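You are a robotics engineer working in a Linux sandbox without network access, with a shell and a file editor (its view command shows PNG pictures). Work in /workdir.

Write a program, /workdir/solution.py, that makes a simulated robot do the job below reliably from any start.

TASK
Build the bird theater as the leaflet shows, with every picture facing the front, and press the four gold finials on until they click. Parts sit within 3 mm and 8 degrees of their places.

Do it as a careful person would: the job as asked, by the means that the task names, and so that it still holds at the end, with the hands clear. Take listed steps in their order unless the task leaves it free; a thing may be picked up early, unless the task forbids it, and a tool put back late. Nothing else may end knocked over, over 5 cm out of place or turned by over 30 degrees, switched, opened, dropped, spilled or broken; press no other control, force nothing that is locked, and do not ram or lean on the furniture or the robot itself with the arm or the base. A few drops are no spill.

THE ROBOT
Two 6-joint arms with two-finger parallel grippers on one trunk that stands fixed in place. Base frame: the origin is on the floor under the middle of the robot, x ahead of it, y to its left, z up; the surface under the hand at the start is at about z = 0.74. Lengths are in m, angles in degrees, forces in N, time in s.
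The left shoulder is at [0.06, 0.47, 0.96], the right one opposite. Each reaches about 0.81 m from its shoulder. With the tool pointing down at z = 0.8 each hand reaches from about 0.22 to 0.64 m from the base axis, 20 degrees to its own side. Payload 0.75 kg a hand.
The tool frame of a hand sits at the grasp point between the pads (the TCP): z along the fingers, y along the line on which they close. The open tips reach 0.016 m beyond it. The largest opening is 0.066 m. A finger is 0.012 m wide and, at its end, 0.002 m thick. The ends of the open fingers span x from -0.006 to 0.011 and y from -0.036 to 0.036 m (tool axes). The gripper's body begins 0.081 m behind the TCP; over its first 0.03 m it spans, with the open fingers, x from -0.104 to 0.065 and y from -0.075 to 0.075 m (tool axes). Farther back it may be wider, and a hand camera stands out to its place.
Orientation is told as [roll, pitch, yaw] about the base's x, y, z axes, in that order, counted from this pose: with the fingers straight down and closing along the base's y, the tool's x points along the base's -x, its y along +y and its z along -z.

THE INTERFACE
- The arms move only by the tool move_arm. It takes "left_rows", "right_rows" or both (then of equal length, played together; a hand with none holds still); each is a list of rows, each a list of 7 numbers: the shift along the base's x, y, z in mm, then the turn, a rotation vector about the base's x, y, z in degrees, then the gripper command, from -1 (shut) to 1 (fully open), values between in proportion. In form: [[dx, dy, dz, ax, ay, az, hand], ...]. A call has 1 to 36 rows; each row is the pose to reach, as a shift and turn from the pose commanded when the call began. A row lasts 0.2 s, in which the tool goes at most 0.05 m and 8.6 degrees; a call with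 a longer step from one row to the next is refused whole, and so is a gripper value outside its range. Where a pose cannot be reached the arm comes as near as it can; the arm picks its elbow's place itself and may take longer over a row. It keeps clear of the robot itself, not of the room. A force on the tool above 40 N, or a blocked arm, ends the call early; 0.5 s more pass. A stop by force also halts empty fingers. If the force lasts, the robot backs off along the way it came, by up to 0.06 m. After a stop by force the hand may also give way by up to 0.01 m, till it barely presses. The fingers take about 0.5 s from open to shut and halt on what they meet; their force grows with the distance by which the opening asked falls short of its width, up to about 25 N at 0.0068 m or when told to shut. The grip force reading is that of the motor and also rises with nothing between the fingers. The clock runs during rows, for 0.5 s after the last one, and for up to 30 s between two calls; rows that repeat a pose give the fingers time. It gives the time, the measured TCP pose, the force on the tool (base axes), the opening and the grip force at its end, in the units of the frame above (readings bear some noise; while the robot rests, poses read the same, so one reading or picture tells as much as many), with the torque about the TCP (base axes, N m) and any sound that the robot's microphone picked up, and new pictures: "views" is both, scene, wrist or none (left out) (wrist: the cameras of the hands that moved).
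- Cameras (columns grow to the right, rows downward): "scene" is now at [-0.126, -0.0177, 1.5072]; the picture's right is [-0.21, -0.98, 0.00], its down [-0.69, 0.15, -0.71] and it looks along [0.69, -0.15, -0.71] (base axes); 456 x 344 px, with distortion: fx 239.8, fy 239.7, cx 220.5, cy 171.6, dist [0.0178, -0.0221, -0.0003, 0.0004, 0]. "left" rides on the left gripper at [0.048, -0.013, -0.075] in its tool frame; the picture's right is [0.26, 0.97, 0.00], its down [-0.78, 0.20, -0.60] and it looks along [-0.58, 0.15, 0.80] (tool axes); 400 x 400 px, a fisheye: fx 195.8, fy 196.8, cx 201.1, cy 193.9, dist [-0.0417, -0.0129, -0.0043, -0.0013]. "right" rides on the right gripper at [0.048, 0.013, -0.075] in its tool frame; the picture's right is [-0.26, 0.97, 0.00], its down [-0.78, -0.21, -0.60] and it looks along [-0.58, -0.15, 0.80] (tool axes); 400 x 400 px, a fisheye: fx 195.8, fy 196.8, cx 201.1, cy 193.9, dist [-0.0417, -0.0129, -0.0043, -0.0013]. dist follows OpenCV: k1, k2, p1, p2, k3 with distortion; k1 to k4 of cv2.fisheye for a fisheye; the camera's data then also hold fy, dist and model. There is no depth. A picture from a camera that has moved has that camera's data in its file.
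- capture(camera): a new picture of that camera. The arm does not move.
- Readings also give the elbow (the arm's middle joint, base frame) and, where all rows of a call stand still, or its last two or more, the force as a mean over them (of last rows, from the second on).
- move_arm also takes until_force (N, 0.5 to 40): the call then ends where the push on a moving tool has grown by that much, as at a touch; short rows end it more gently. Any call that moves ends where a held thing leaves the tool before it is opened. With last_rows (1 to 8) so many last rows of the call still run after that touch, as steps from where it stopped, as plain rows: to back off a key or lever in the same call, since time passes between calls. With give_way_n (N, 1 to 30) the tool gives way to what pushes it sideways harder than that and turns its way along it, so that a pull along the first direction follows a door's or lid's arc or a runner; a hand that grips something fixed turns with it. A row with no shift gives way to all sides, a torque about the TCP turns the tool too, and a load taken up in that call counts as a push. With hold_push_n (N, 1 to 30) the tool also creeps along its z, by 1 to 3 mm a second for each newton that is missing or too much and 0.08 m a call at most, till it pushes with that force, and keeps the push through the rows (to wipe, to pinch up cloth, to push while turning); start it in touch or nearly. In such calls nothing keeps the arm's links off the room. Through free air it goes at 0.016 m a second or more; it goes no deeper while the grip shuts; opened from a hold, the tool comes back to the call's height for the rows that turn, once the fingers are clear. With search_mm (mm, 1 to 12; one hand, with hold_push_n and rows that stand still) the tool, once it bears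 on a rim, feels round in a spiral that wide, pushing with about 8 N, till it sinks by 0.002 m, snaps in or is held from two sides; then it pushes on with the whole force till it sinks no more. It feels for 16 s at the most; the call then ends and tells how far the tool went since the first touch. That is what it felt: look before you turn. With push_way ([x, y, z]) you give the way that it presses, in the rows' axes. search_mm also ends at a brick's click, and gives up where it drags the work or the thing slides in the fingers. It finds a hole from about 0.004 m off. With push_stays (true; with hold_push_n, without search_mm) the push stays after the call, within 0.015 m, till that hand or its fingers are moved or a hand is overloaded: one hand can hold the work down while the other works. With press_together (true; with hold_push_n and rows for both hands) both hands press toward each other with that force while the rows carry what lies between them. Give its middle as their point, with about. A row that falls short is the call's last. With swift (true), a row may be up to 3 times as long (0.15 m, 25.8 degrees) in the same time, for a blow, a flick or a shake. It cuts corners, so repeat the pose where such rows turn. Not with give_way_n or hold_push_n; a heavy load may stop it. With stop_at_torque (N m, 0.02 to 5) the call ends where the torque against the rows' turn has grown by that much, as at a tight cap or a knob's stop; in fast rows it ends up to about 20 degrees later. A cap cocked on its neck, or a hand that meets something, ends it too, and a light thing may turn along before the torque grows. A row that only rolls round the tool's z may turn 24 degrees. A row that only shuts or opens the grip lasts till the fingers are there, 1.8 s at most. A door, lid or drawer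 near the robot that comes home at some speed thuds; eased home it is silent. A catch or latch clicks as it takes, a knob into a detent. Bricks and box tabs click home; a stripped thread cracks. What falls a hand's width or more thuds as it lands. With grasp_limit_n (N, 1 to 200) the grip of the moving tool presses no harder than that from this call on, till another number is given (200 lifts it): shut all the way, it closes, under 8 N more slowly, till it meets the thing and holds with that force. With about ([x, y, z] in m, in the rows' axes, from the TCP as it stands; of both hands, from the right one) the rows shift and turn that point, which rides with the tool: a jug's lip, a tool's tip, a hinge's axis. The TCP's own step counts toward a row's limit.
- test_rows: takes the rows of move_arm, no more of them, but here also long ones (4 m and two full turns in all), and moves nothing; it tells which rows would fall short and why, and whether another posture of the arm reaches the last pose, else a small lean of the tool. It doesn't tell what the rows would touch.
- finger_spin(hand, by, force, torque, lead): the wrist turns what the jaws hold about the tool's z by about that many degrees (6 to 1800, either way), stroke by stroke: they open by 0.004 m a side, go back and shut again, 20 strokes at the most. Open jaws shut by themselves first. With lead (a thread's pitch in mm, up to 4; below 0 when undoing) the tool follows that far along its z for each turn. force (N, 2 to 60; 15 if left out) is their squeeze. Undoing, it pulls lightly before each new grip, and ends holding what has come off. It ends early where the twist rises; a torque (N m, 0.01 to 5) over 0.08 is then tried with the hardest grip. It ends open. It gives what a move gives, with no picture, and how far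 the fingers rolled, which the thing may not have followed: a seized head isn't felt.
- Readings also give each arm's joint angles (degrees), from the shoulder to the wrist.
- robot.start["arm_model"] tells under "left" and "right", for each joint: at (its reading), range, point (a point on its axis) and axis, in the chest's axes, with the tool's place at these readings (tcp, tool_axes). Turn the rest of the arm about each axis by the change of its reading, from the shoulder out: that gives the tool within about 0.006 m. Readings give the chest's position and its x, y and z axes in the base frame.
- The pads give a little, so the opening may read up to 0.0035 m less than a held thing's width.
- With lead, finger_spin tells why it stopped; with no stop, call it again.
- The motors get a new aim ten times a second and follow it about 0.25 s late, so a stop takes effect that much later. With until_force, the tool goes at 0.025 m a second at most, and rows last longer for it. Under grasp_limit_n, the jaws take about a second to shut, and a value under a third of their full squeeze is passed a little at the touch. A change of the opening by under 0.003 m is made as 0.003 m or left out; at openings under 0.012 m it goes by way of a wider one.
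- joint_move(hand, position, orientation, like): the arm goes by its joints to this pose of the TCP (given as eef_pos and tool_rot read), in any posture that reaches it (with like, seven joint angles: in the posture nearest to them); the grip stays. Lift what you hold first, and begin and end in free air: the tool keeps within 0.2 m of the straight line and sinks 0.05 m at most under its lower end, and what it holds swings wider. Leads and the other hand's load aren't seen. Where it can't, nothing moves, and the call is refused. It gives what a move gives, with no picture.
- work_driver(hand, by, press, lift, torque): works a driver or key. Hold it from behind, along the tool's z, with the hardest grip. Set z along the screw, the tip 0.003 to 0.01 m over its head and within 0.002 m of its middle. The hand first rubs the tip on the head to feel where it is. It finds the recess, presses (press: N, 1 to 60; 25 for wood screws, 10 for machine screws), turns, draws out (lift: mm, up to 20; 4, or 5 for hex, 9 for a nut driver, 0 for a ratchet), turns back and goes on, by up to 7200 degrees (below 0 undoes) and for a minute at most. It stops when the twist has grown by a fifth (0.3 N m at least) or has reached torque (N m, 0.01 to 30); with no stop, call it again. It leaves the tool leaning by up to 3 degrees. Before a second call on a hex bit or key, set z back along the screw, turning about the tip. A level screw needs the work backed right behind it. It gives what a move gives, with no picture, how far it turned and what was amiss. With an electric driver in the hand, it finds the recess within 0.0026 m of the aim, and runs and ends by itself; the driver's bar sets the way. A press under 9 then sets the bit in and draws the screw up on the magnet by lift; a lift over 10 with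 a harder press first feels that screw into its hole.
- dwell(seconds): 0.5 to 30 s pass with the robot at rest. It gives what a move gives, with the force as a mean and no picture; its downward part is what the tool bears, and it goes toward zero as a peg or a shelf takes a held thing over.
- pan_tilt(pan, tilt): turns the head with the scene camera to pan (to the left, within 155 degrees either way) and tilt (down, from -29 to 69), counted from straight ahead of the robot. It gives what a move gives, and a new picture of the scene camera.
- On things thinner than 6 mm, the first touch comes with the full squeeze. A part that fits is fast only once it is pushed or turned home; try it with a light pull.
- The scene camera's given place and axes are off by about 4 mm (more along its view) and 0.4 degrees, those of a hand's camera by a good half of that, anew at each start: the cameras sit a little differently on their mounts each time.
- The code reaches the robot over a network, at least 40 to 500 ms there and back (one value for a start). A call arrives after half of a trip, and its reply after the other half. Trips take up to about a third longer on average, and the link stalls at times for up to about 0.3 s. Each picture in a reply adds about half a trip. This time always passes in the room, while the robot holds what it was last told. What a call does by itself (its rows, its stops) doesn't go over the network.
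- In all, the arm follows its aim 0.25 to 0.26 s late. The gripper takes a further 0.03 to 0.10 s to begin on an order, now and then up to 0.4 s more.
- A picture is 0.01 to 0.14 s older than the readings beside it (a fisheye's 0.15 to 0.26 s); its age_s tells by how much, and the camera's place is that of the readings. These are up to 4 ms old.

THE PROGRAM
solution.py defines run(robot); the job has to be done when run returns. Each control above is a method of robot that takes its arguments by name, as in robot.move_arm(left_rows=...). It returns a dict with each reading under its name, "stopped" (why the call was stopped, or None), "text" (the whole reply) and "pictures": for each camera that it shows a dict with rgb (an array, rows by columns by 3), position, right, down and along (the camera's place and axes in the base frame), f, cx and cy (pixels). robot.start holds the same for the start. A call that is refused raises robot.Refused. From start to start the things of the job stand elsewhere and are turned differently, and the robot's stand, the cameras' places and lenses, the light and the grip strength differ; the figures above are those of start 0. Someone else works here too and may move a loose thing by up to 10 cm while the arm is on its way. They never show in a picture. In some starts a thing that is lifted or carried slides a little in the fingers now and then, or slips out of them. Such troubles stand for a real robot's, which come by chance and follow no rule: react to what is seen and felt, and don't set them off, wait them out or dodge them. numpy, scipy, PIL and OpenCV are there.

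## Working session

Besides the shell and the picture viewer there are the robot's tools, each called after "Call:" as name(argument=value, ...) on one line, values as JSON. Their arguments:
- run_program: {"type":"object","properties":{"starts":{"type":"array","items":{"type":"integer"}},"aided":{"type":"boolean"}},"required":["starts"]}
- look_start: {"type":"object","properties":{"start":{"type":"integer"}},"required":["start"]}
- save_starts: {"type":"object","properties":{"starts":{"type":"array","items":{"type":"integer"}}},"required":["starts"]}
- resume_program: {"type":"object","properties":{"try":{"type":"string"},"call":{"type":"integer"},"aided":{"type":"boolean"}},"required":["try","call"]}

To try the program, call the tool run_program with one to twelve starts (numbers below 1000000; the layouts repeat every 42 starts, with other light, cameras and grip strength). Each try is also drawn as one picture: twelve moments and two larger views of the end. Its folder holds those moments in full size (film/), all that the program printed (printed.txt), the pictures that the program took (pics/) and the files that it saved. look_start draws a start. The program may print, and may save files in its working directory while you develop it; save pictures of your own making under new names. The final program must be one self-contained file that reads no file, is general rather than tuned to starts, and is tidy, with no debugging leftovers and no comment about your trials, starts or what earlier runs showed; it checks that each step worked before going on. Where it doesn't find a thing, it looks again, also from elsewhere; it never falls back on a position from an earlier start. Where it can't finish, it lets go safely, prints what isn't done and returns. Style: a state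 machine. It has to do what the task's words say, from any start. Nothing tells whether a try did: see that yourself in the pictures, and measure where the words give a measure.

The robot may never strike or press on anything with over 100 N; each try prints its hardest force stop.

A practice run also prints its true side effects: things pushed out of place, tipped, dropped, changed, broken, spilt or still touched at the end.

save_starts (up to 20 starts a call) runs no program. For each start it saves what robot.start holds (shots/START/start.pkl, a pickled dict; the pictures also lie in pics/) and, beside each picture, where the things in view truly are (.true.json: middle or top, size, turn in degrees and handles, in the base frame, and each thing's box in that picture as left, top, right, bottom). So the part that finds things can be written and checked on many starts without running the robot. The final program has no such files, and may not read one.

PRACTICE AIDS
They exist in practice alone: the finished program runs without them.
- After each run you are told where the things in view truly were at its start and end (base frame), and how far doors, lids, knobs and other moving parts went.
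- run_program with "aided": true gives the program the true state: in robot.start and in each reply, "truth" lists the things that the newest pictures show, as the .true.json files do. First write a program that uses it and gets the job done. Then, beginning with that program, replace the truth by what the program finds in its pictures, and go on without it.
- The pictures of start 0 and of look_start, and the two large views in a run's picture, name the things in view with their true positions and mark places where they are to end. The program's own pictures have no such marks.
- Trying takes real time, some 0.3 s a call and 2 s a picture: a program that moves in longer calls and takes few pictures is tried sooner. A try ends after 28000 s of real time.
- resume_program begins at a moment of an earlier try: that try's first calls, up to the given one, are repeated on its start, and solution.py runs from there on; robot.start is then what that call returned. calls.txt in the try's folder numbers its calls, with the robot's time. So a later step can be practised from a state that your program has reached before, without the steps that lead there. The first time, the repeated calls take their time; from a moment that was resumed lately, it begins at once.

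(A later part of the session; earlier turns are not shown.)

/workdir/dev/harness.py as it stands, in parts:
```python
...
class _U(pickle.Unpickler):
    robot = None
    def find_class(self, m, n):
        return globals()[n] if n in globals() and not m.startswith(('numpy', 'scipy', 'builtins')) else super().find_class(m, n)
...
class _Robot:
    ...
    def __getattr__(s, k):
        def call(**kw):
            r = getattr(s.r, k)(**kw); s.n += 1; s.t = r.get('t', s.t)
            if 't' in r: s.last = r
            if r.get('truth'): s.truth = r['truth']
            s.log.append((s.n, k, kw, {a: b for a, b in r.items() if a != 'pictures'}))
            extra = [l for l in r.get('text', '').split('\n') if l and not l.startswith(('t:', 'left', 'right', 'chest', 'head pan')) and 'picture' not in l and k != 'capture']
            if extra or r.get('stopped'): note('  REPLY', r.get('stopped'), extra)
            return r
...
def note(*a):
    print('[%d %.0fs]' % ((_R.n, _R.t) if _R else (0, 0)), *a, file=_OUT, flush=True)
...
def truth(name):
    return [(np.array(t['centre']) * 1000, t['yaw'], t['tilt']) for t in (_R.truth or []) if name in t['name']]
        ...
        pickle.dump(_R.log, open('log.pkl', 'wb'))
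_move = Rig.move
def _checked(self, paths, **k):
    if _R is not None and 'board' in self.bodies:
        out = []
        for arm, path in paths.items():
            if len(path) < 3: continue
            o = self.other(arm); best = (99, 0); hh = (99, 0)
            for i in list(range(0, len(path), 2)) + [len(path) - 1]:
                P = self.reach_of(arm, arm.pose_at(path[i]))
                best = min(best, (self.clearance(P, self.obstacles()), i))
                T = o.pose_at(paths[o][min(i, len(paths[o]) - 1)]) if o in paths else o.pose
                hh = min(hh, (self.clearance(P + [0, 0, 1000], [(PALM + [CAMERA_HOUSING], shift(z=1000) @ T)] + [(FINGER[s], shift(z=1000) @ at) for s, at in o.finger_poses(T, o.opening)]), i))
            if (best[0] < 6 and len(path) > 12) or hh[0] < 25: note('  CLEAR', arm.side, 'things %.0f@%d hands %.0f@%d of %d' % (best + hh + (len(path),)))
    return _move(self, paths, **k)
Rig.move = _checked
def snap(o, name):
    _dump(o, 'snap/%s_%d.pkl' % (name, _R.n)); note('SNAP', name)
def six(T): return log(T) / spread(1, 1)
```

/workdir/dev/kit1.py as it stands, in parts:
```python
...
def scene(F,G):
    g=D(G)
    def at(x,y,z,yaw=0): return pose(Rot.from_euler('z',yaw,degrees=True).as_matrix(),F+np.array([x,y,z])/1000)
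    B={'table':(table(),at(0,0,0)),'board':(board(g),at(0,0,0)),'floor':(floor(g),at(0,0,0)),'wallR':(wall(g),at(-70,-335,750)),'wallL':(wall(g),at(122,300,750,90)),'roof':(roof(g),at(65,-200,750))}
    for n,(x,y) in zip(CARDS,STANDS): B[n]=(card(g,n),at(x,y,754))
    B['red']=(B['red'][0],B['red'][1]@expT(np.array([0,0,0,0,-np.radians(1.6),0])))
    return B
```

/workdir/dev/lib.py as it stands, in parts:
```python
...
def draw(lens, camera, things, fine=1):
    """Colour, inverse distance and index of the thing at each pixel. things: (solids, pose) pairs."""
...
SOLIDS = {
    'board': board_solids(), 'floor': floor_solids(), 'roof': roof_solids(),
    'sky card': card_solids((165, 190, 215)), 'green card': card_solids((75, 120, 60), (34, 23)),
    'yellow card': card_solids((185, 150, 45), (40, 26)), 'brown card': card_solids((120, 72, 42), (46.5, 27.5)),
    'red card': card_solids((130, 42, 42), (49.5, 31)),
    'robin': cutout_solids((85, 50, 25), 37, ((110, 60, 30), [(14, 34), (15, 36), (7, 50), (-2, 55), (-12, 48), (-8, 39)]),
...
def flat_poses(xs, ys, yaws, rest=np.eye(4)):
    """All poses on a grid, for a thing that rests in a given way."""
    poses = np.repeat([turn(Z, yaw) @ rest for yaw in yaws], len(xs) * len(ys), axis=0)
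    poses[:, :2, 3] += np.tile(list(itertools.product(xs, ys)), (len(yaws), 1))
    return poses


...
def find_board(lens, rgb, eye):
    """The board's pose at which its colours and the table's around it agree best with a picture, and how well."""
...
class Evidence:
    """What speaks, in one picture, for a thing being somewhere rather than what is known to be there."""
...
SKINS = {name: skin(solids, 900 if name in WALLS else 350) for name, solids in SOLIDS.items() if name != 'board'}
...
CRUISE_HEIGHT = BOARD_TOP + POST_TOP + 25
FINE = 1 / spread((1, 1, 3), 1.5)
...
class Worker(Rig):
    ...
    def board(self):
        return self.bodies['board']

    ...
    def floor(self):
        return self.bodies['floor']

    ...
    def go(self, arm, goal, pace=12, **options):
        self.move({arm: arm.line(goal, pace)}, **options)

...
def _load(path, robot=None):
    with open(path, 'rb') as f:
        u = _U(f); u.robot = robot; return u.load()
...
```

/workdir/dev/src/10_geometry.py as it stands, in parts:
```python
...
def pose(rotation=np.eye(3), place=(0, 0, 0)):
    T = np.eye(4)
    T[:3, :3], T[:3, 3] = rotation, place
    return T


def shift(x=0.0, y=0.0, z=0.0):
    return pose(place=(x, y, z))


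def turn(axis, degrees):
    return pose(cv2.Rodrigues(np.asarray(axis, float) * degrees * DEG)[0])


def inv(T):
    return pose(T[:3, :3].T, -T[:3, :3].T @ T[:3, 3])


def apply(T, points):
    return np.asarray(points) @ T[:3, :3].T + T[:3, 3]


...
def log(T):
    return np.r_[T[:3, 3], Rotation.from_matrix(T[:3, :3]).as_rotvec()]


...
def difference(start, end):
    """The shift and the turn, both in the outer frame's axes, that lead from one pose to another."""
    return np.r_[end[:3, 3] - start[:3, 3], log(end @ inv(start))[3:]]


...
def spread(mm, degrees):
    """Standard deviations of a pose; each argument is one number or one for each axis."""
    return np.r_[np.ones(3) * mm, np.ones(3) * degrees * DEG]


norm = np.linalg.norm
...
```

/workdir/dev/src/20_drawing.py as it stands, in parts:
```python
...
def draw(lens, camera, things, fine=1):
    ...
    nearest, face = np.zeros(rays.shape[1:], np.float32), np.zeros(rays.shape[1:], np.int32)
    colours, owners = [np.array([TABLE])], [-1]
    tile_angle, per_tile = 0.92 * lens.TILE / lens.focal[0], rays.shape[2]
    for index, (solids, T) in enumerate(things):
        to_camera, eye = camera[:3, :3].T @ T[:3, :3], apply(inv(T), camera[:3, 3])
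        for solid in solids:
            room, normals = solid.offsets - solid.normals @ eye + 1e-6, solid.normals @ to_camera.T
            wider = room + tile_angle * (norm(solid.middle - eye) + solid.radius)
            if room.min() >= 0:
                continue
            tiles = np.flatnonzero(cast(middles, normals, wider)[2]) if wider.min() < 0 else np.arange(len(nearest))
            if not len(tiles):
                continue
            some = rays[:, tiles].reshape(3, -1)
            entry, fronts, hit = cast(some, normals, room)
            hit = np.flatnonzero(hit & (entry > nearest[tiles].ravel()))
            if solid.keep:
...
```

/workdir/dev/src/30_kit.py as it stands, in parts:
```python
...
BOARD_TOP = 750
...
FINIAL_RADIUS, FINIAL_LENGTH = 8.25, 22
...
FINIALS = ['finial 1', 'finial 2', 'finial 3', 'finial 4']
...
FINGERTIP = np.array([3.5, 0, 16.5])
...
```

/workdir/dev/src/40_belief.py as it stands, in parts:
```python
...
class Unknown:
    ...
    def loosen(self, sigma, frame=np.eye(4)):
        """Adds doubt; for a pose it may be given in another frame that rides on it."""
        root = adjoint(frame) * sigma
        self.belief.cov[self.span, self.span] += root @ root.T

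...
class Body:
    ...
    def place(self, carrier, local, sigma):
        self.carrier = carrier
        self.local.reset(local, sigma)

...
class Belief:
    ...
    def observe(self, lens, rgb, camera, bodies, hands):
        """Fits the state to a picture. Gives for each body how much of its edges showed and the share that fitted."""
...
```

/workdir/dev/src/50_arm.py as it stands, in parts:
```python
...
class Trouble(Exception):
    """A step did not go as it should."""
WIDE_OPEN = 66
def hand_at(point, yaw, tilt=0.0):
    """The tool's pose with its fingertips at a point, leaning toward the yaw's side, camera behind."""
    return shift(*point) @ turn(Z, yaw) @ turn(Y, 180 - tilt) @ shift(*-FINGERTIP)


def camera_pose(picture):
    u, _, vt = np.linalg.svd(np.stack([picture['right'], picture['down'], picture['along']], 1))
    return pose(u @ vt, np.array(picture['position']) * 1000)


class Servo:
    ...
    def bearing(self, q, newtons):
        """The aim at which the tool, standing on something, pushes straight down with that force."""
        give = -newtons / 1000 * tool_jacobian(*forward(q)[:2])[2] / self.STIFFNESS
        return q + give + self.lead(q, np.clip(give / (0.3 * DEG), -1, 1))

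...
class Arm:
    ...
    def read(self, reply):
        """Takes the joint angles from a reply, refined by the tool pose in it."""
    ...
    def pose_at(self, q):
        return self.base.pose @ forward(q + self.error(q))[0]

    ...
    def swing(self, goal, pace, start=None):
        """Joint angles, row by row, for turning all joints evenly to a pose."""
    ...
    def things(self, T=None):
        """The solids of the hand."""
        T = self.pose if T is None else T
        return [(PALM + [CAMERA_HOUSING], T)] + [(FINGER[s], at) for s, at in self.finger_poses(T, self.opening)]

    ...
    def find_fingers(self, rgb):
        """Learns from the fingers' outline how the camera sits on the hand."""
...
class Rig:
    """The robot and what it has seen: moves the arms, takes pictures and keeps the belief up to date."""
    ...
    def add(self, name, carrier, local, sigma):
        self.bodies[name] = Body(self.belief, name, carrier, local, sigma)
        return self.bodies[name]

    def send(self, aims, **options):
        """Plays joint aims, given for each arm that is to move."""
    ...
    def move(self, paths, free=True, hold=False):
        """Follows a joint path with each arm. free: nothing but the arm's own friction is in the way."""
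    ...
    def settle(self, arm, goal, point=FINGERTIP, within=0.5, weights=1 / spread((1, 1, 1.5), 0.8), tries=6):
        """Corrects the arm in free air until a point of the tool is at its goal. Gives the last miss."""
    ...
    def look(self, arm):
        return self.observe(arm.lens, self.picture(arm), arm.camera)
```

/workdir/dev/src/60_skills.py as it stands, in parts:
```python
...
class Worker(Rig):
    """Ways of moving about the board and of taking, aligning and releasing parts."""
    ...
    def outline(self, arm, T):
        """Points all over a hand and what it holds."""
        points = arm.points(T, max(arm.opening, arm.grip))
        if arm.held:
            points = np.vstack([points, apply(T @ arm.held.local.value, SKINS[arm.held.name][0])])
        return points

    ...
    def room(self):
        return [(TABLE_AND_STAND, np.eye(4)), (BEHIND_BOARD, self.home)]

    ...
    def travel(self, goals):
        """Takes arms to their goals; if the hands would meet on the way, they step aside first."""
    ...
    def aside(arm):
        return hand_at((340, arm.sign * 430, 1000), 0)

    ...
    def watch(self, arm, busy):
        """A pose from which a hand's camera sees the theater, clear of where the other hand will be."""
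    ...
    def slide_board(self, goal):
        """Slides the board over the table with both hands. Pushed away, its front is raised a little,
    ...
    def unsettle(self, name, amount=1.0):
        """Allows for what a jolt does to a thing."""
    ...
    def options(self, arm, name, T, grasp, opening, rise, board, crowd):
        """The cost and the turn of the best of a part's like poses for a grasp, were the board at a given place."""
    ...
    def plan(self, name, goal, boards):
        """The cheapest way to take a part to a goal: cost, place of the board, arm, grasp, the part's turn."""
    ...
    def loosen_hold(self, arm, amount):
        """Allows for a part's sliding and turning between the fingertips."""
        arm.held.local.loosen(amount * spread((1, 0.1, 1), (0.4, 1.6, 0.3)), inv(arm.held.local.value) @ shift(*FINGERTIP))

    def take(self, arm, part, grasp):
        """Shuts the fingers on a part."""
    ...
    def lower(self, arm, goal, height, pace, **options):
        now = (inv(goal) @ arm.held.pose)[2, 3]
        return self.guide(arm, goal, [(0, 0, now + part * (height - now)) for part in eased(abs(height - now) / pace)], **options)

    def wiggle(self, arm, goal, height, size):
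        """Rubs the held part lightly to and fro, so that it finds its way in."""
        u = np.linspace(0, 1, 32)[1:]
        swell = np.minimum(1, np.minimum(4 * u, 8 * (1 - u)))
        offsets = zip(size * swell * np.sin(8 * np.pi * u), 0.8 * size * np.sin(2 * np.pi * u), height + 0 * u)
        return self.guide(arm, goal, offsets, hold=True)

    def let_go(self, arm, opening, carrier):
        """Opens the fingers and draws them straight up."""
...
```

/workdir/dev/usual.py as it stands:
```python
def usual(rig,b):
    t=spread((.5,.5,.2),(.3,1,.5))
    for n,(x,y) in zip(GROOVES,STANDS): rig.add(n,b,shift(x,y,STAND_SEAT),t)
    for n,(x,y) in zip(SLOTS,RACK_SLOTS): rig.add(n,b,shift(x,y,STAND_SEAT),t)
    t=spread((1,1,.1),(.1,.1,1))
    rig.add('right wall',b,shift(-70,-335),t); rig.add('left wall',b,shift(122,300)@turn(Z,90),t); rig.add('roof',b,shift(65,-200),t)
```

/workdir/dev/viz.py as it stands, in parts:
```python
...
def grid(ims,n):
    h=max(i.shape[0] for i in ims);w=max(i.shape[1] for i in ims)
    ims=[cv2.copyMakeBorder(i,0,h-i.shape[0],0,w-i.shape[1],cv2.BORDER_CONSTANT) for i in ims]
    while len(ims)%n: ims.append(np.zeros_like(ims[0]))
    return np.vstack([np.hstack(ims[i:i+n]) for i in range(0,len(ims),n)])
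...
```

```bash
cd /workdir/dev; sed -i 's/            if room.min() >= 0:/            if room.min() > -6:/' src/20_drawing.py
cat > src/70_builder.py <<'E'
# ---------------------------------------------------------------------------------------------
# The state machine: each state is a method that returns the next one
# ---------------------------------------------------------------------------------------------
class Builder(Worker):
    CALIBRATION = [(-30, 260, 200, 0, 0, 66), (20, 240, 170, 90, 0, 38), (20, 210, 150, 65, 30, 66), (-30, 300, 150, 15, 25, 66)]

    def __init__(self, robot):
        super().__init__(robot)
        self.todo, self.troubles = list(LEAFLET), 0
        self.arm = self.grasp = self.view = None

    def run(self):
        state = self.survey
        while state:
            try:
                state = state()
            except (Trouble, self.robot.Refused) as trouble:
                state = self.recover(trouble)

    @property
    def step(self):
        return self.todo[0]

    @property
    def part(self):
        return self.bodies[self.step.name]

    @property
    def goal(self):
        return self.floor.pose @ self.step.goal

    def survey(self):
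        """Finds the board and calibrates arms and cameras on it."""
        self.move({arm: arm.swing(self.aside(arm), 35) for arm in self.arms})
        picture = self.robot.pan_tilt(pan=0, tilt=52)['pictures']['scene']
        rgb = picture['rgb'].astype(np.float32)
        self.head.place(None, camera_pose(picture), spread(5, 0.5))
        self.home, score = find_board(self.head_lens, rgb, self.head.pose)
        self.board = self.add('board', None, self.home, spread((6, 6, 0.3), (0.05, 0.05, 1.5)))
        self.floor = self.add('floor', self.board, np.eye(4), spread((0.4, 0.4, 0.1), (0.05, 0.05, 0.3)))
        self.observe(self.head_lens, rgb, self.head)
        self.stock(rgb)
        x, y = min(self.home[0, 3] - 120, 400), self.home[1, 3] / 2
        for k, (dx, dy, z, yaw, tilt, opening) in enumerate(self.CALIBRATION):
            for arm in self.arms:
                arm.grip = opening
            self.travel({arm: hand_at((x + dx, y + arm.sign * dy, BOARD_TOP + z), -arm.sign * yaw, tilt) for arm in self.arms})
            for arm in self.arms:
                rgb = self.picture(arm)
                if k < 2:
                    arm.find_fingers(rgb)
                self.observe(arm.lens, rgb, arm.camera)
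        self.home = self.board.pose
        return self.choose

    def choose(self):
        """Picks the arm, the grasp and the place of the board for the next step."""
        if not self.todo:
            return self.put_back
        for name in self.bodies:
            self.unsettle(name, 0.3)
        here = self.board.pose
        stations = [(T, 1.5) for T in map(self.station, self.arms) if norm(difference(here, T)[:2]) > 25]
        cost, board, self.arm, self.grasp, turned = self.plan(self.step.name, self.goal, [(here, 0)] + stations)
        if cost == np.inf:
            raise Trouble('there is no way to move the %s' % self.step.name)
        if board is not here:
            self.slide_board(board)
            self.view = None
            return self.choose
        self.grasp = self.grasp._replace(tool=turned @ self.grasp.tool)
        return self.fetch

    def fetch(self):
        """Takes the part, looking at it on the way down."""
        arm, part, grasp, other = self.arm, self.part, self.grasp, self.other(self.arm)
        tall = apply(part.pose, SKINS[part.name][0])[:, 2].max() - apply(part.pose @ grasp.tool, FINGERTIP)[2]
        view = self.watch(other, [part.pose @ grasp.tool, self.placing(inv(grasp.tool))])
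        arm.grip, other.grip = grasp.opening, WIDE_OPEN
        goals = {arm: shift(z=tall + 40) @ part.pose @ grasp.tool}
        if norm(difference(other.pose, view) / spread(1, 1)) > 10:
            goals[other] = view
        self.travel(goals)
        for height in (tall + 6, 0):
            self.unsettle(part.name)
            self.confirm(part, [arm])
            self.go(arm, shift(z=height) @ part.pose @ grasp.tool, 10)
        self.settle(arm, part.pose @ grasp.tool, within=1.5, tries=3)
        self.take(arm, part, grasp)
        self.go(arm, shift(z=30) @ arm.pose, 6, free=False)
        return self.carry

    def confirm(self, part, arms):
        reports = [self.look(arm)[part.name] for arm in arms]
        if max(count * (share - 0.35) for count, share in reports) < 1:
            raise Trouble('the %s is not where it should be' % part.name)

    def placing(self, held):
        """The tool's pose at which a part that is held so sits at its goal."""
        rise = CRUISE_HEIGHT - self.goal[2, 3]
        grasp = self.grasp._replace(tool=inv(held))
        cost, turned = self.options(self.arm, self.step.name, self.goal, grasp, grasp.width + 12, rise, self.board.pose, {})
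        if cost == np.inf:
            raise Trouble('the %s cannot be set in as it is held' % self.step.name)
        return self.goal @ turned @ grasp.tool

    def carry(self):
        """Brings the part over its place."""
        arm, part = self.arm, self.part
        self.turned = inv(self.goal) @ self.placing(part.local.value) @ part.local.value
        self.travel({arm: self.goal @ self.turned @ shift(z=self.step.entry + 22) @ inv(part.local.value)})
        self.loosen_hold(arm, 2)
        self.confirm(part, [self.other(arm), arm])
        return self.insert

    def insert(self):
        """Lines the part up, feels it into its opening and lowers it to its seat."""
        arm, part, entry = self.arm, self.part, self.step.entry
        for attempt in range(5):
            def over():
                return self.goal @ self.turned @ shift(z=entry + 5) @ inv(part.local.value)

            self.go(arm, over(), 6, free=not attempt)
            self.loosen_hold(arm, 0.5 + attempt)
            self.confirm(part, [self.other(arm), arm])
            self.settle(arm, over(), apply(part.local.value, Z * 0), 0.9, FINE, 3)
            goal = self.goal @ self.turned
            if self.lower(arm, goal, entry - 2.5, 1.5) > entry - 1.8:
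                self.wiggle(arm, goal, entry - 2.5, 3.2 + 0.6 * attempt)
            if self.lower(arm, goal, entry - 7, 1.5, hold=True) < entry - 3.5:
                break
        else:
            raise Trouble('the %s does not go in' % part.name)
        for height in np.linspace(entry - 7, -2, int(entry / 20) + 2)[1:]:
            if self.lower(arm, goal, height, 4, hold=True) > max(height, 0) + 3:
                self.wiggle(arm, goal, height, 3)
        return self.release

    def release(self):
        arm = self.arm
        self.let_go(arm, max(14, self.grasp.width + 10), self.floor)
        return self.press if self.step.name in FINIALS else self.check

    def press(self):
        """Presses a finial home with the shut fingertips."""
        arm, part = self.arm, self.part
        arm.grip = 0
        grasp = Grasp(hand_at((0, 0, FINIAL_LENGTH), 0), 0, 0, 0)
        cost, turned = self.options(arm, part.name, self.goal, grasp, 0, 40, self.board.pose, {})
        self.travel({arm: self.goal @ turned @ shift(z=25) @ grasp.tool})
        self.confirm(part, [self.other(arm), arm])
        top = shift(z=(inv(self.goal) @ part.pose)[2, 3]) @ self.goal @ turned @ grasp.tool
        self.go(arm, shift(z=4) @ top, 6)
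        self.settle(arm, shift(z=4) @ top, within=0.7, weights=FINE)
        self.go(arm, shift(z=-1) @ top, 1.5, free=False)
        self.heard, q = '', arm.q
        for newtons in range(4, 30, 4):
            self.send({arm: [arm.servo.bearing(q, newtons - 2)] + [arm.servo.bearing(q, newtons)] * 2})
            note('press', newtons, six(inv(top) @ arm.pose), self.robot.last[arm.side + '_ft_force'])
            q = arm.q
            if 'click' in self.heard:
                break
        self.send({arm: [arm.servo.bearing(q, part * newtons) for part in np.linspace(1, 0, 5)]})
        self.go(arm, shift(z=35) @ top, 8, free=False)
        part.local.loosen(spread((0.5, 0.5, 3), (1, 1, 0.01)))
        return self.check

    def check(self):
        """Looks whether the part sits in its place."""
        self.confirm(self.part, [self.other(self.arm), self.arm])
        miss = log(inv(self.goal @ self.turned) @ self.part.pose) / spread(1, 1)
        note('PLACED', self.part.name, miss)
        if norm(miss[:3]) > 2.5 or norm(miss[3:5]) > 6:
            raise Trouble('the %s does not sit right' % self.part.name)
        self.todo.pop(0)
        return self.choose

    def put_back(self):
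        goal = shift(x=-8) @ self.home
        if norm(difference(self.board.pose, goal)[:2]) > 20:
            self.slide_board(goal)
        self.travel({arm: self.aside(arm) for arm in self.arms})

    def recover(self, trouble):
        raise trouble


E
cat > e11.py <<'E'
class Dev(Builder):
    def stock(w,rgb):
        b=w.board; usual(w,b)
        E=Evidence(w.head_lens,rgb,w.head.pose,w.things(w.bodies['roof']),[t for a in w.arms for t in a.things()])
        T,sc=E.best('roof',b.pose@flat_poses(range(-120,130,20),range(-360,370,20),range(0,180,20)),20,20)
        w.bodies['roof'].place(b,inv(b.pose)@T,spread((4,4,.1),(.1,.1,4)))
        fl=truth('floor') or [(b.pose[:3,3],0,0)]
        for n,(c,yaw,tilt) in zip(FINIALS,truth('finial')):
            c=c-[*fl[0][0][:2],750]
            T=shift(*c[:2],0) if c[2]>9.6 else shift(*c[:2],FINIAL_RADIUS)@turn(Z,yaw)@turn(Y,90)@shift(z=-11)
            w.add(n,b,T,spread(1,(.1,.1,.01))); note(n,c,yaw,tilt)
        w.observe(w.head_lens,rgb,w.head)
def drive(w,state):
    while state:
        if state.__name__ in('choose','insert','press'): snap(w,state.__name__+'_'+(w.step.name.replace(' ','') if w.todo else 'end'))
        t=time.process_time(); name=state.__name__
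        try: state=state()
        except (Trouble,w.robot.Refused) as e: note('TROUBLE',name,e); state=w.recover(e)
        note('STATE',name,'took %.1f'%(time.process_time()-t),w.step.name if w.todo else '',w.arm and w.arm.side,six(w.grasp.tool) if name=='choose' and w.grasp else '')
def main(robot):
    w=Dev(robot); drive(w,w.survey)
E
python3 - <<'E'
s=open('harness.py').read()
a=s.index('_move = Rig.move'); b=s.index('def snap')
s=s[:a]+'''_move = Rig.move
def _checked(self, paths, **k):
    if _R is not None and 'board' in self.bodies:
        for arm, path in paths.items():
            if len(path) < 14 or not k.get('free', True): continue
            best = min((gap(self.outline(arm, arm.pose_at(path[i])), self.things() + self.room()), i) for i in list(range(0, len(path), 3)) + [len(path) - 1])
            if best[0] < 4: note('  CLEAR', arm.side, 'things %.0f@%d of %d' % (best + (len(path),)))
    return _move(self, paths, **k)
Rig.move = _checked
_guide = Worker.guide
def _guided(self, arm, goal, offsets, **k):
    offsets = list(offsets); h = _guide(self, arm, goal, offsets, **k)
    note('  guide', len(offsets), 'to %.1f' % offsets[-1][2], six(inv(goal) @ arm.held.pose), self.robot.last[arm.side + '_ft_force'], arm.opening); return h
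Worker.guide = _guided
'''+s[b:]
s=s.replace("if l and not l.startswith(('t:', 'left', 'right', 'chest', 'head pan'))","if l and not l.startswith(('t:', 'left_', 'right_', 'chest', 'head pan', 'left joints', 'right joints'))")
open('harness.py','w').write(s)
E
./mk usual.py e11.py; python3 -c "
import json,glob
for s in (0,22):
  d=json.load(open(glob.glob('/workdir/shots/%d/pics/*scene.true.json'%s)[0])); d=d['things'] if isinstance(d,dict) else d
  print([t for t in d if 'finial' in t['name']])
for s in range(42):
    L=[]
    for f in glob.glob('/workdir/shots/%d/pics/*.true.json'%s):
        d=json.load(open(f)); L+=d['things'] if isinstance(d,dict) else d
    print(s,[t['centre'][:2] for t in L if t['name']=='theater floor'][0],len({tuple(t['centre']) for t in L if 'finial' in t['name'] and t['centre'][2]<.76}),end='; ')
"
```

```text
[{'name': 'gold finial', 'centre': [0.447, -0.205, 0.761], 'size': [0.017, 0.017, 0.022], 'yaw': -90.0, 'tilt': 0, 'foot_top_z': [0.75, 0.772]}, {'name': 'gold finial', 'centre': [0.467, -0.253, 0.758], 'size': [0.017, 0.017, 0.022], 'yaw': -131.0, 'tilt': 88, 'foot_top_z': [0.749, 0.767]}, {'name': 'gold finial', 'centre': [0.447, -0.301, 0.761], 'size': [0.017, 0.017, 0.022], 'yaw': -90.0, 'tilt': 0, 'foot_top_z': [0.75, 0.772]}, {'name': 'gold finial', 'centre': [0.447, -0.349, 0.761], 'size': [0.017, 0.017, 0.022], 'yaw': -90.0, 'tilt': 0, 'foot_top_z': [0.75, 0.772]}]
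[{'name': 'gold finial', 'centre': [0.357, -0.196, 0.758], 'size': [0.017, 0.017, 0.022], 'yaw': 8.0, 'tilt': 88, 'foot_top_z': [0.749, 0.767]}, {'name': 'gold finial', 'centre': [0.346, -0.271, 0.758], 'size': [0.017, 0.017, 0.022], 'yaw': -113.0, 'tilt': 88, 'foot_top_z': [0.749, 0.767]}, {'name': 'gold finial', 'centre': [0.36, -0.308, 0.758], 'size': [0.017, 0.017, 0.022], 'yaw': -145.0, 'tilt': 88, 'foot_top_z': [0.749, 0.767]}, {'name': 'gold finial', 'centre': [0.347, -0.349, 0.761], 'size': [0.017, 0.017, 0.022], 'yaw': -90.0, 'tilt': 0, 'foot_top_z': [0.75, 0.772]}]
0 [0.495, -0.08] 1; 1 [0.545, -0.03] 2; 2 [0.445, -0.03] 1; 3 [0.495, -0.08] 0; 4 [0.495, 0.02] 1; 5 [0.445, 0.07] 2; 6 [0.445, -0.03] 1; 7 [0.495, 0.02] 1; 8 [0.495, 0.02] 1; 9 [0.495, -0.13] 0; 10 [0.495, -0.08] 2; 11 [0.445, -0.08] 2; 12 [0.495, 0.07] 0; 13 [0.545, 0.07] 1; 14 [0.595, 0.02] 3; 15 [0.445, 0.07] 3; 16 [0.445, -0.03] 0; 17 [0.545, 0.02] 2; 18 [0.445, -0.08] 1; 19 [0.545, -0.03] 2; 20 [0.445, -0.08] 1; 21 [0.395, -0.13] 0; 22 [0.395, -0.08] 3; 23 [0.395, -0.08] 1; 24 [0.445, -0.08] 1; 25 [0.495, 0.02] 2; 26 [0.445, 0.02] 0; 27 [0.495, 0.07] 0; 28 [0.495, 0.02] 1; 29 [0.495, -0.08] 1; 30 [0.395, -0.08] 1; 31 [0.545, -0.13] 1; 32 [0.445, 0.07] 0; 33 [0.595, 0.02] 0; 34 [0.545, 0.07] 1; 35 [0.395, 0.02] 2; 36 [0.395, 0.07] 1; 37 [0.545, -0.08] 1; 38 [0.495, 0.02] 2; 39 [0.445, -0.03] 1; 40 [0.545, 0.02] 1; 41 [0.445, 0.07] 1; 
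```

```bash
cd /workdir/dev; sed -i 's/w.add(n,b,T,spread(1,(.1,.1,.01)))/w.add(n,b,T,spread((3,3,.1),(.1,.1,.01)))/' e11.py; ./mk usual.py e11.py
```

```text
(no output)
```

Call:
run_program(starts=[21], aided=true)

```text
start 21: the program ran to its end; ended at 329 s after 170 calls; force stops 0; side effects: none; picture: runs/018_start21/film.png
truly, at the start (base frame, m): grooved wall middle [0.516, 0.17, 0.793], turned -180.0 degrees; grooved wall middle [0.325, -0.464, 0.793], turned 90.0 degrees; sky card middle [0.49, 0.035, 0.796], turned -90.0 degrees; green hedge card middle [0.43, 0.17, 0.796], turned -90.0 degrees; yellow leaf card middle [0.385, 0.035, 0.796], turned -90.0 degrees; brown leaf card middle [0.305, 0.17, 0.796], turned -90.0 degrees; red curtain card middle [0.279, 0.035, 0.797], turned -90.0 degrees; robin cutout middle [0.285, -0.264, 0.785], turned -90.0 degrees; purple flower cutout middle [0.285, -0.325, 0.78], turned -90.0 degrees; fern cutout middle [0.285, -0.385, 0.778], turned -90.0 degrees; theater roof middle [0.46, -0.33, 0.761], turned -90.0 degrees; gold finial middle [0.347, -0.255, 0.761], turned -90.0 degrees; gold finial middle [0.347, -0.303, 0.761], turned -90.0 degrees; gold finial middle [0.347, -0.351, 0.761], turned -90.0 degrees; gold finial middle [0.347, -0.399, 0.761], turned -90.0 degrees; theater floor middle [0.395, -0.13, 0.807], turned -90.0 degrees
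truly, at the end (base frame, m): grooved wall middle [0.394, 0.112, 0.807], turned -90.0 degrees; grooved wall middle [0.394, -0.02, 0.807], turned 90.0 degrees; sky card middle [0.436, 0.046, 0.806], turned -90.0 degrees; green hedge card middle [0.428, 0.345, 0.796], turned -90.0 degrees; yellow leaf card middle [0.383, 0.21, 0.796], turned -90.0 degrees; brown leaf card middle [0.303, 0.345, 0.796], turned -90.0 degrees; red curtain card middle [0.277, 0.21, 0.796], turned -90.0 degrees; robin cutout middle [0.405, 0.034, 0.785], turned -90.0 degrees; purple flower cutout middle [0.383, 0.072, 0.78], turned -90.0 degrees; fern cutout middle [0.362, 0.016, 0.778], turned -90.0 degrees; theater roof middle [0.458, -0.155, 0.761], turned -90.0 degrees; gold finial middle [0.345, -0.08, 0.761], turned -90.0 degrees; gold finial middle [0.345, -0.128, 0.761], turned -90.0 degrees; gold finial middle [0.345, -0.176, 0.761], turned -90.0 degrees; gold finial middle [0.345, -0.224, 0.761], turned -90.0 degrees; theater floor middle [0.394, 0.046, 0.807], turned -90.0 degrees
er(e)
                                                                         ~~~~~~~~~^^^
  File "solution.py", line 1477, in recover
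    raise trouble
  File "solution.py", line 1586, in drive
    try: state=state()
               ~~~~~^^
  File "solution.py", line 1466, in check
    raise Trouble('the %s does not sit right' % self.part.name)
<run_path>.Trouble: the sky card does not sit right
```

```bash
cd /workdir/runs/018_start21; cat out.txt | cut -c1-220 | tail -70
```

```text
[120 232s]   look right jump 0.8mm 0.12deg 0.2s board:408/0.66 floor:88/0.70 sky:11/0.67 green:16/0.83 yellow:40/0.74 brown:14/0.73 red:19/0.76 rightW:28/0.61 leftW:16/0.77 roof:282/0.82 f1:9/0.73 f2:25/0.79 f3:27/0.78 f
[120 232s] STATE choose took 1.6 left wall left [  -3.5    1.    82.5 -180.     0.     0. ]
[120 232s] SNAP choose_leftwall
[120 232s] STATE choose took 0.0 left wall left [  -3.5    1.    82.5 -180.     0.     0. ]
[122 239s]   look left jump 1.0mm 0.08deg 0.2s board:350/0.67 floor:25/0.71 sky:88/0.66 green:156/0.54 brown:39/0.18 rightW:28/0.37 leftW:187/0.78 roof:41/0.83
[124 241s]   look left jump 0.4mm 0.04deg 0.2s board:356/0.71 floor:26/0.72 sky:101/0.70 green:172/0.62 brown:18/0.34 rightW:21/0.38 leftW:247/0.74 roof:36/0.84
[127 248s] STATE fetch took 0.5 left wall left 
[129 254s]   look right jump 0.8mm 0.18deg 0.2s board:653/0.75 floor:144/0.62 sky:12/0.48 yellow:19/0.63 brown:47/0.63 red:78/0.74 robin:16/0.74 flower:22/0.81 fern:19/0.55 rightW:63/0.58 leftW:124/0.71 roof:139/0.82 f1:
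[130 254s]   look left jump 0.7mm 0.13deg 0.2s board:334/0.58 floor:67/0.59 sky:15/0.41 green:83/0.83 yellow:87/0.70 brown:61/0.40 red:105/0.16 robin:16/0.45 flower:13/0.65 fern:9/0.47 rightW:210/0.77 leftW:303/0.52 roof
[130 254s] STATE carry took 0.4 left wall left 
[130 254s] SNAP insert_leftwall
[132 257s]   look right jump 0.2mm 0.02deg 0.2s board:648/0.75 floor:150/0.61 sky:9/0.40 yellow:19/0.64 brown:43/0.61 red:78/0.74 robin:16/0.75 flower:24/0.82 fern:17/0.59 rightW:68/0.59 leftW:118/0.68 roof:136/0.82 f1:1
[133 257s]   look left jump 0.5mm 0.11deg 0.2s board:295/0.57 floor:72/0.58 sky:11/0.30 green:88/0.83 yellow:100/0.73 brown:64/0.49 red:119/0.24 robin:18/0.39 flower:19/0.60 fern:10/0.60 rightW:228/0.76 leftW:301/0.49 ro
[134 260s]   guide 7 to 98.5 [-0.16  1.01 98.02  0.04 -0.2   0.09] [3.8, -3.4, 0.3] 15.299999999999999
[135 262s]   guide 4 to 94.0 [ 0.13  1.07 92.98  0.16 -0.15 -0.1 ] [1.6, -1.9, 2.3] 15.299999999999999
[136 265s]   guide 5 to 78.0 [-0.15  1.09 78.18 -0.    0.04 -0.  ] [0.9, -0.9, 2.0] 15.299999999999999
[137 267s]   guide 6 to 62.0 [-0.16  1.36 62.11  0.3  -0.02 -0.05] [0.0, -0.1, 3.0] 15.299999999999999
[138 270s]   guide 6 to 46.0 [ 0.02  1.37 46.75 -0.07 -0.04 -0.01] [0.8, -1.7, 1.6] 15.299999999999999
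[139 273s]   guide 6 to 30.0 [ 0.1   1.35 29.75  0.23  0.07  0.04] [0.9, -2.4, 1.9] 15.299999999999999
[140 275s]   guide 5 to 14.0 [-0.04  0.98 14.76  0.28  0.09  0.07] [0.9, -1.9, 2.8] 15.299999999999999
[141 278s]   guide 6 to -2.0 [-0.36  1.06  0.23  0.1   0.26  0.01] [1.6, -1.2, 9.6] 15.299999999999999
[141 278s] STATE insert took 0.5 left wall left 
[143 282s] STATE release took 0.0 left wall left 
[144 282s]   look right jump 0.2mm 0.03deg 0.2s board:641/0.76 floor:110/0.55 yellow:9/0.55 brown:40/0.71 red:75/0.77 robin:15/0.75 flower:21/0.80 fern:18/0.61 rightW:67/0.58 leftW:100/0.74 roof:137/0.82 f1:16/0.74 f2:18
[145 282s]   look left jump 0.4mm 0.07deg 0.2s board:291/0.61 floor:96/0.58 sky:23/0.56 green:91/0.82 yellow:164/0.71 brown:58/0.54 red:60/0.11 robin:34/0.32 flower:34/0.61 fern:15/0.56 rightW:270/0.74 leftW:211/0.62 roo
[145 282s] PLACED left wall [-0.25  0.31  0.27  0.61 -0.28 -0.03]
[145 282s] STATE check took 0.4 sky card left 
[145 282s] SNAP choose_skycard
[145 282s] STATE choose took 0.0 sky card left [ -0.     3.8   91.93 113.44 113.44 -25.15]
[147 288s]   look left jump 0.5mm 0.07deg 0.2s board:313/0.67 floor:50/0.74 sky:171/0.67 yellow:132/0.50 red:15/0.31 leftW:30/0.55 roof:44/0.83
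[149 290s]   look left jump 0.3mm 0.05deg 0.2s board:339/0.70 floor:47/0.66 sky:216/0.63 yellow:126/0.47 red:12/0.42 roof:39/0.81
[152 297s] STATE fetch took 0.5 sky card left 
[154 301s]   look right jump 0.1mm 0.01deg 0.2s board:654/0.76 floor:109/0.57 sky:57/0.52 yellow:9/0.63 brown:42/0.69 red:74/0.76 robin:15/0.71 flower:21/0.79 fern:18/0.58 rightW:65/0.56 leftW:101/0.74 roof:136/0.81 f1:1
[155 301s]   look left jump 0.2mm 0.04deg 0.2s board:204/0.68 floor:61/0.68 sky:147/0.51 robin:21/0.03 flower:18/0.41 fern:15/0.57 rightW:220/0.78 leftW:90/0.79 roof:62/0.83 f2:12/0.72 f3:11/0.72 f4:9/0.74
[155 301s] STATE carry took 0.4 sky card left 
[155 301s] SNAP insert_skycard
[157 304s]   look right jump 0.1mm 0.01deg 0.2s board:650/0.76 floor:106/0.57 sky:59/0.52 yellow:9/0.65 brown:41/0.71 red:76/0.76 robin:15/0.69 flower:20/0.78 fern:19/0.54 rightW:60/0.53 leftW:96/0.74 roof:139/0.81 f1:17
[158 304s]   look left jump 0.1mm 0.03deg 0.2s board:200/0.67 floor:64/0.68 sky:150/0.52 robin:27/0.06 flower:20/0.41 fern:21/0.49 rightW:237/0.78 leftW:111/0.77 roof:48/0.83 f3:12/0.72
[160 309s]   guide 7 to 83.5 [ 0.74 -0.68 84.19 -0.12 -0.16 -0.08] [-2.1, 2.8, -2.0] 0.8
[161 312s]   guide 5 to 79.0 [ 1.96 -0.42 80.21 -0.08 -0.32 -0.04] [1.7, -1.4, 2.9] 0.8
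[162 314s]   guide 6 to 62.8 [ 1.05 -0.37 63.53 -0.05 -0.22  0.12] [2.1, -0.9, 2.6] 0.8
[163 317s]   guide 6 to 46.6 [ 1.71 -0.   47.6   0.03 -0.13  0.12] [1.1, -0.5, 2.8] 0.8
[164 319s]   guide 6 to 30.4 [ 1.51  0.02 32.08 -0.06 -0.45  0.1 ] [2.2, -0.9, 2.4] 0.8
[165 322s]   guide 6 to 14.2 [ 0.78  0.49 15.04  0.01 -0.32 -0.16] [0.8, 0.0, 2.8] 0.8
[166 324s]   guide 6 to -2.0 [ 1.11 -0.67  0.23 -0.22 -0.22  0.1 ] [1.0, 0.1, 5.6] 0.8
[166 324s] STATE insert took 0.5 sky card left 
[168 329s] STATE release took 0.0 sky card left 
[169 329s]   look right jump 0.1mm 0.02deg 0.2s board:637/0.76 floor:109/0.55 sky:16/0.69 yellow:9/0.64 brown:41/0.71 red:77/0.76 robin:15/0.25 flower:18/0.54 fern:17/0.38 rightW:63/0.47 leftW:87/0.69 roof:137/0.82 f1:18
[170 329s]   look left jump 0.4mm 0.07deg 0.3s board:166/0.68 floor:111/0.65 sky:145/0.76 robin:41/0.11 flower:31/0.38 fern:29/0.56 rightW:258/0.77 leftW:132/0.74 roof:41/0.78
[170 329s] PLACED sky card [ 2.5  -0.52  0.36 -0.22 -1.45  0.11]
[170 329s] TROUBLE check the sky card does not sit right
[170 329s] Traceback (most recent call last):
  File "solution.py", line 1542, in run
    try: main(_R)
         ~~~~^^^^
  File "solution.py", line 1590, in main
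    w=Dev(robot); drive(w,w.survey)
                  ~~~~~^^^^^^^^^^^^
  File "solution.py", line 1587, in drive
    except (Trouble,w.robot.Refused) as e: note('TROUBLE',name,e); state=w.recover(e)
                                                                         ~~~~~~~~~^^^
  File "solution.py", line 1477, in recover
    raise trouble
  File "solution.py", line 1586, in drive
    try: state=state()
               ~~~~~^^
  File "solution.py", line 1466, in check
    raise Trouble('the %s does not sit right' % self.part.name)
<run_path>.Trouble: the sky card does not sit right
```

```bash
cd /workdir/runs/018_start21; grep -v " look " out.txt | cut -c1-170 | head -75; cd /workdir/dev; cat > t12.py <<'E'
from lib import *
from lib import _load
from viz import grid
import sys
def pair(path,scale=1.6):
    w,lens,rgb,cam,truth=_load(path)
    rep=w.observe(lens,rgb.astype(np.float32),cam)
    hands=[t for a in w.arms for t in a.things()]
    dr=draw(lens,cam.pose,[(SOLIDS[n],b.pose) for n,b in w.bodies.items()]+hands,2)[0]
    f=lambda im:cv2.resize(np.clip(im[...,::-1],0,255).astype(np.uint8),None,fx=scale,fy=scale,interpolation=cv2.INTER_CUBIC)
    return [f(rgb),f(dr)]
if __name__=='__main__':
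    ims=[]
    for n in sys.argv[2:]: ims+=pair('/workdir/runs/%s/obs/%04d.pkl'%(sys.argv[1],int(n)))
    cv2.imwrite('../w/a.png',grid(ims,2))
E
python3 t12.py 018_start21 157 158
```

```text
[2 6s] finial 1 [ -48. -125.   11.] -90.0 0
[2 6s] finial 2 [ -48. -173.   11.] -90.0 0
[2 6s] finial 3 [ -48. -221.   11.] -90.0 0
[2 6s] finial 4 [ -48. -269.   11.] -90.0 0
[14 25s] STATE survey took 2.9 flower None 
[14 25s] SNAP choose_flower
[14 25s] STATE choose took 0.0 flower right [   0.      3.5    54.5  -127.28  127.28    0.  ]
[21 40s] STATE fetch took 0.5 flower right 
[24 46s] STATE carry took 0.4 flower right 
[24 46s] SNAP insert_flower
[29 54s]   guide 7 to 9.5 [-0.02 -0.1  10.61  0.14 -0.07 -0.16] [-3.5, -4.4, -0.7] 2.1
[30 62s]   guide 31 to 9.5 [ 0.74 -0.32  9.68  0.17 -0.09 -0.15] [-6.0, -5.8, 0.5] 2.1
[31 64s]   guide 5 to 5.0 [ 0.24 -0.71  5.19 -0.15 -0.27 -0.15] [1.2, 1.2, 3.2] 2.1
[32 66s]   guide 3 to -2.0 [ 0.77  0.54  1.09  0.17 -0.08 -0.01] [-0.1, -0.2, 12.4] 2.1
[32 66s] STATE insert took 0.4 flower right 
[34 70s] STATE release took 0.0 flower right 
[36 70s] PLACED flower [ 0.4   0.5   0.87  0.07 -0.47 -0.07]
[36 70s] STATE check took 0.3 fern right 
[36 70s] SNAP choose_fern
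[36 70s] STATE choose took 0.0 fern right [   0.      3.5    49.5  -127.28  127.28    0.  ]
[43 85s] STATE fetch took 0.5 fern right 
[46 92s] STATE carry took 0.4 fern right 
[46 92s] SNAP insert_fern
[52 101s]   guide 7 to 9.5 [-0.08 -0.27  9.82 -0.08 -0.05 -0.14] [-1.2, -1.2, -1.6] 2.1
[53 104s]   guide 5 to 5.0 [ 0.39 -0.25  4.8   0.03 -0.01  0.08] [-0.5, 1.2, 2.6] 2.1
[54 106s]   guide 3 to -2.0 [ 0.92  0.02  1.55  0.11 -0.23  0.02] [1.3, -1.2, 15.5] 2.1
[54 106s] STATE insert took 0.4 fern right 
[56 110s] STATE release took 0.0 fern right 
[58 110s] PLACED fern [ 0.79 -0.05  1.67  0.15 -0.54 -0.38]
[58 110s] STATE check took 0.3 robin right 
[58 110s] SNAP choose_robin
[58 110s] STATE choose took 0.0 robin right [   0.      3.5    58.5  -127.28  127.28    0.  ]
[65 123s] STATE fetch took 0.4 robin right 
[68 129s] STATE carry took 0.4 robin right 
[68 129s] SNAP insert_robin
[72 135s]   guide 7 to 9.5 [-0.21 -0.36 10.04 -0.2  -0.1   0.07] [0.8, 1.8, 0.0] 2.6
[73 138s]   guide 5 to 5.0 [-0.12 -0.13  3.74  0.08  0.11  0.1 ] [2.2, 1.7, 1.5] 2.6
[74 140s]   guide 3 to -2.0 [ 1.    0.29  0.21  0.03 -0.3   0.18] [1.7, 1.4, 15.0] 2.6
[74 140s] STATE insert took 0.4 robin right 
[76 144s] STATE release took 0.0 robin right 
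[78 144s] PLACED robin [ 0.75 -0.03  0.46 -0.04 -0.4  -0.23]
[78 144s] STATE check took 0.3 right wall right 
[78 144s] SNAP choose_rightwall
[78 144s] STATE choose took 0.0 right wall right [  3.5   1.   82.5   0.  180.    0. ]
[86 161s] STATE fetch took 0.4 right wall right 
[89 166s] STATE carry took 0.4 right wall right 
[89 166s] SNAP insert_rightwall
[94 174s]   guide 7 to 98.5 [ 0.66  0.77 99.29  0.09 -0.11 -0.02] [4.5, 3.1, -0.1] 15.299999999999999
[95 182s]   guide 31 to 98.5 [ 0.15  0.04 98.75  0.13 -0.13  0.01] [-6.5, -5.2, -2.4] 15.299999999999999
[96 184s]   guide 5 to 94.0 [ 0.39 -0.01 94.9  -0.01 -0.28 -0.  ] [1.1, 0.1, 2.6] 15.299999999999999
[97 187s]   guide 6 to 78.0 [ 0.4   0.78 78.11  0.15  0.12 -0.02] [0.9, 1.4, 1.9] 15.299999999999999
[98 189s]   guide 6 to 62.0 [ 0.14  0.39 62.84  0.   -0.07  0.06] [1.9, 1.7, 1.8] 15.299999999999999
[99 192s]   guide 6 to 46.0 [ 0.43  0.79 46.55 -0.01 -0.05  0.03] [1.6, 0.6, 2.1] 15.299999999999999
[100 194s]   guide 6 to 30.0 [ 0.2   0.98 30.29  0.05 -0.04  0.08] [0.8, 1.3, 2.4] 15.299999999999999
[101 197s]   guide 6 to 14.0 [ 0.34  0.49 14.27 -0.08 -0.17 -0.22] [0.8, 1.1, 3.7] 15.299999999999999
[102 200s]   guide 6 to -2.0 [ 0.45  1.48 -0.09  0.17 -0.14 -0.01] [-0.5, 1.2, 7.3] 15.299999999999999
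[102 200s] STATE insert took 0.5 right wall right 
[104 204s] STATE release took 0.0 right wall right 
[106 204s] PLACED right wall [ 0.31  1.2   0.1  -0.24  0.06 -0.2 ]
[106 204s] STATE check took 0.3 left wall right 
[106 204s] SNAP choose_leftwall
[120 232s] STATE choose took 1.6 left wall left [  -3.5    1.    82.5 -180.     0.     0. ]
[120 232s] SNAP choose_leftwall
[120 232s] STATE choose took 0.0 left wall left [  -3.5    1.    82.5 -180.     0.     0. ]
[127 248s] STATE fetch took 0.5 left wall left 
[130 254s] STATE carry took 0.4 left wall left 
[130 254s] SNAP insert_leftwall
[134 260s]   guide 7 to 98.5 [-0.16  1.01 98.02  0.04 -0.2   0.09] [3.8, -3.4, 0.3] 15.299999999999999
[135 262s]   guide 4 to 94.0 [ 0.13  1.07 92.98  0.16 -0.15 -0.1 ] [1.6, -1.9, 2.3] 15.299999999999999
[136 265s]   guide 5 to 78.0 [-0.15  1.09 78.18 -0.    0.04 -0.  ] [0.9, -0.9, 2.0] 15.299999999999999
[137 267s]   guide 6 to 62.0 [-0.16  1.36 62.11  0.3  -0.02 -0.05] [0.0, -0.1, 3.0] 15.299999999999999
[138 270s]   guide 6 to 46.0 [ 0.02  1.37 46.75 -0.07 -0.04 -0.01] [0.8, -1.7, 1.6] 15.299999999999999
[139 273s]   guide 6 to 30.0 [ 0.1   1.35 29.75  0.23  0.07  0.04] [0.9, -2.4, 1.9] 15.299999999999999
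[140 275s]   guide 5 to 14.0 [-0.04  0.98 14.76  0.28  0.09  0.07] [0.9, -1.9, 2.8] 15.299999999999999
[141 278s]   guide 6 to -2.0 [-0.36  1.06  0.23  0.1   0.26  0.01] [1.6, -1.2, 9.6] 15.299999999999999Traceback (most recent call last):
  File "/workdir/dev/t12.py", line 14, in <module>
    for n in sys.argv[2:]: ims+=pair('/workdir/runs/%s/obs/%04d.pkl'%(sys.argv[1],int(n)))
                                ~~~~^^^^^^^^^^^^^^^^^^^^^^^^^^^^^^^^^^^^^^^^^^^^^^^^^^^^^^
  File "/workdir/dev/t12.py", line 6, in pair
    w,lens,rgb,cam,truth=_load(path)
                         ~~~~~^^^^^^
  File "/workdir/dev/lib.py", line 1509, in _load
    u = _U(f); u.robot = robot; return u.load()
                                       ~~~~~~^^
  File "/workdir/dev/lib.py", line 1494, in find_class
    return globals()[n] if n in globals() and not m.startswith(('numpy', 'scipy', 'builtins')) else super().find_class(m, n)
                                                                                                    ~~~~~~~~~~~~~~~~~~^^^^^^
ModuleNotFoundError: No module named '<run_path>'
```

View /workdir/w/a.png

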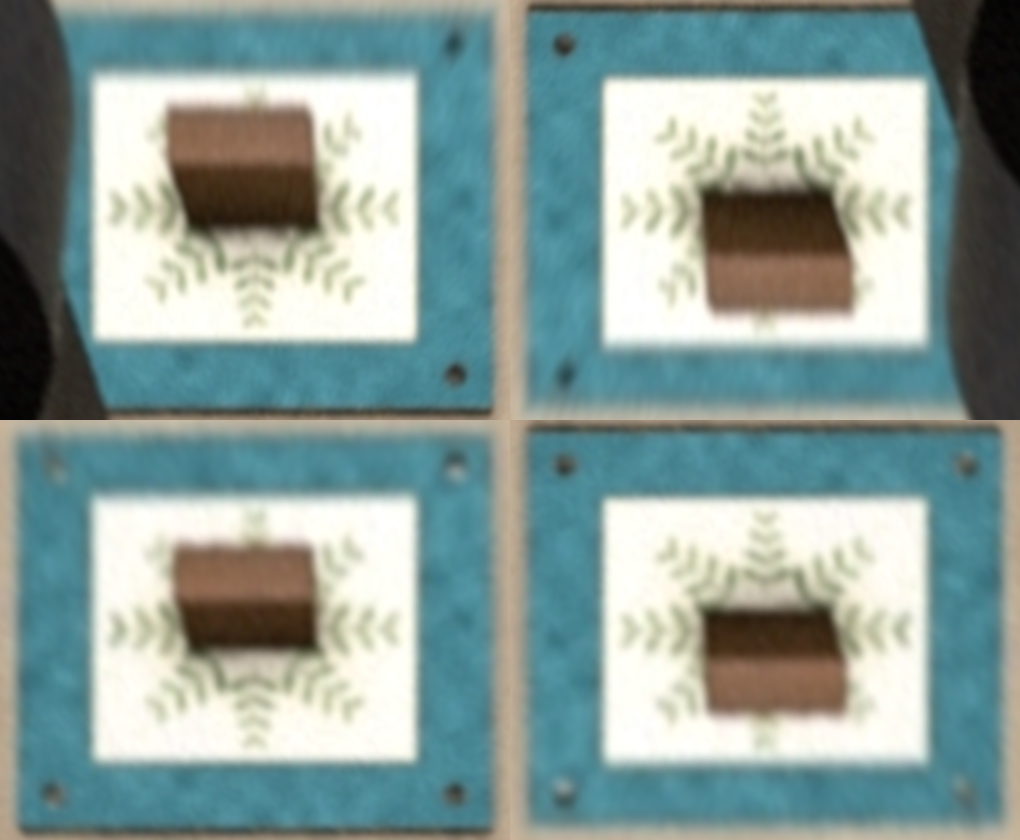

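```bash
cd /workdir/dev; sed -i "s/    def find_class(self, m, n):/    def find_class(self, m, n):\n        if n == 'Dev' and n not in globals(): n = 'Builder'/" harness.py; ./mk usual.py e11.py; python3 t12.py 018_start21 157 170
```

```text
(no output)
```

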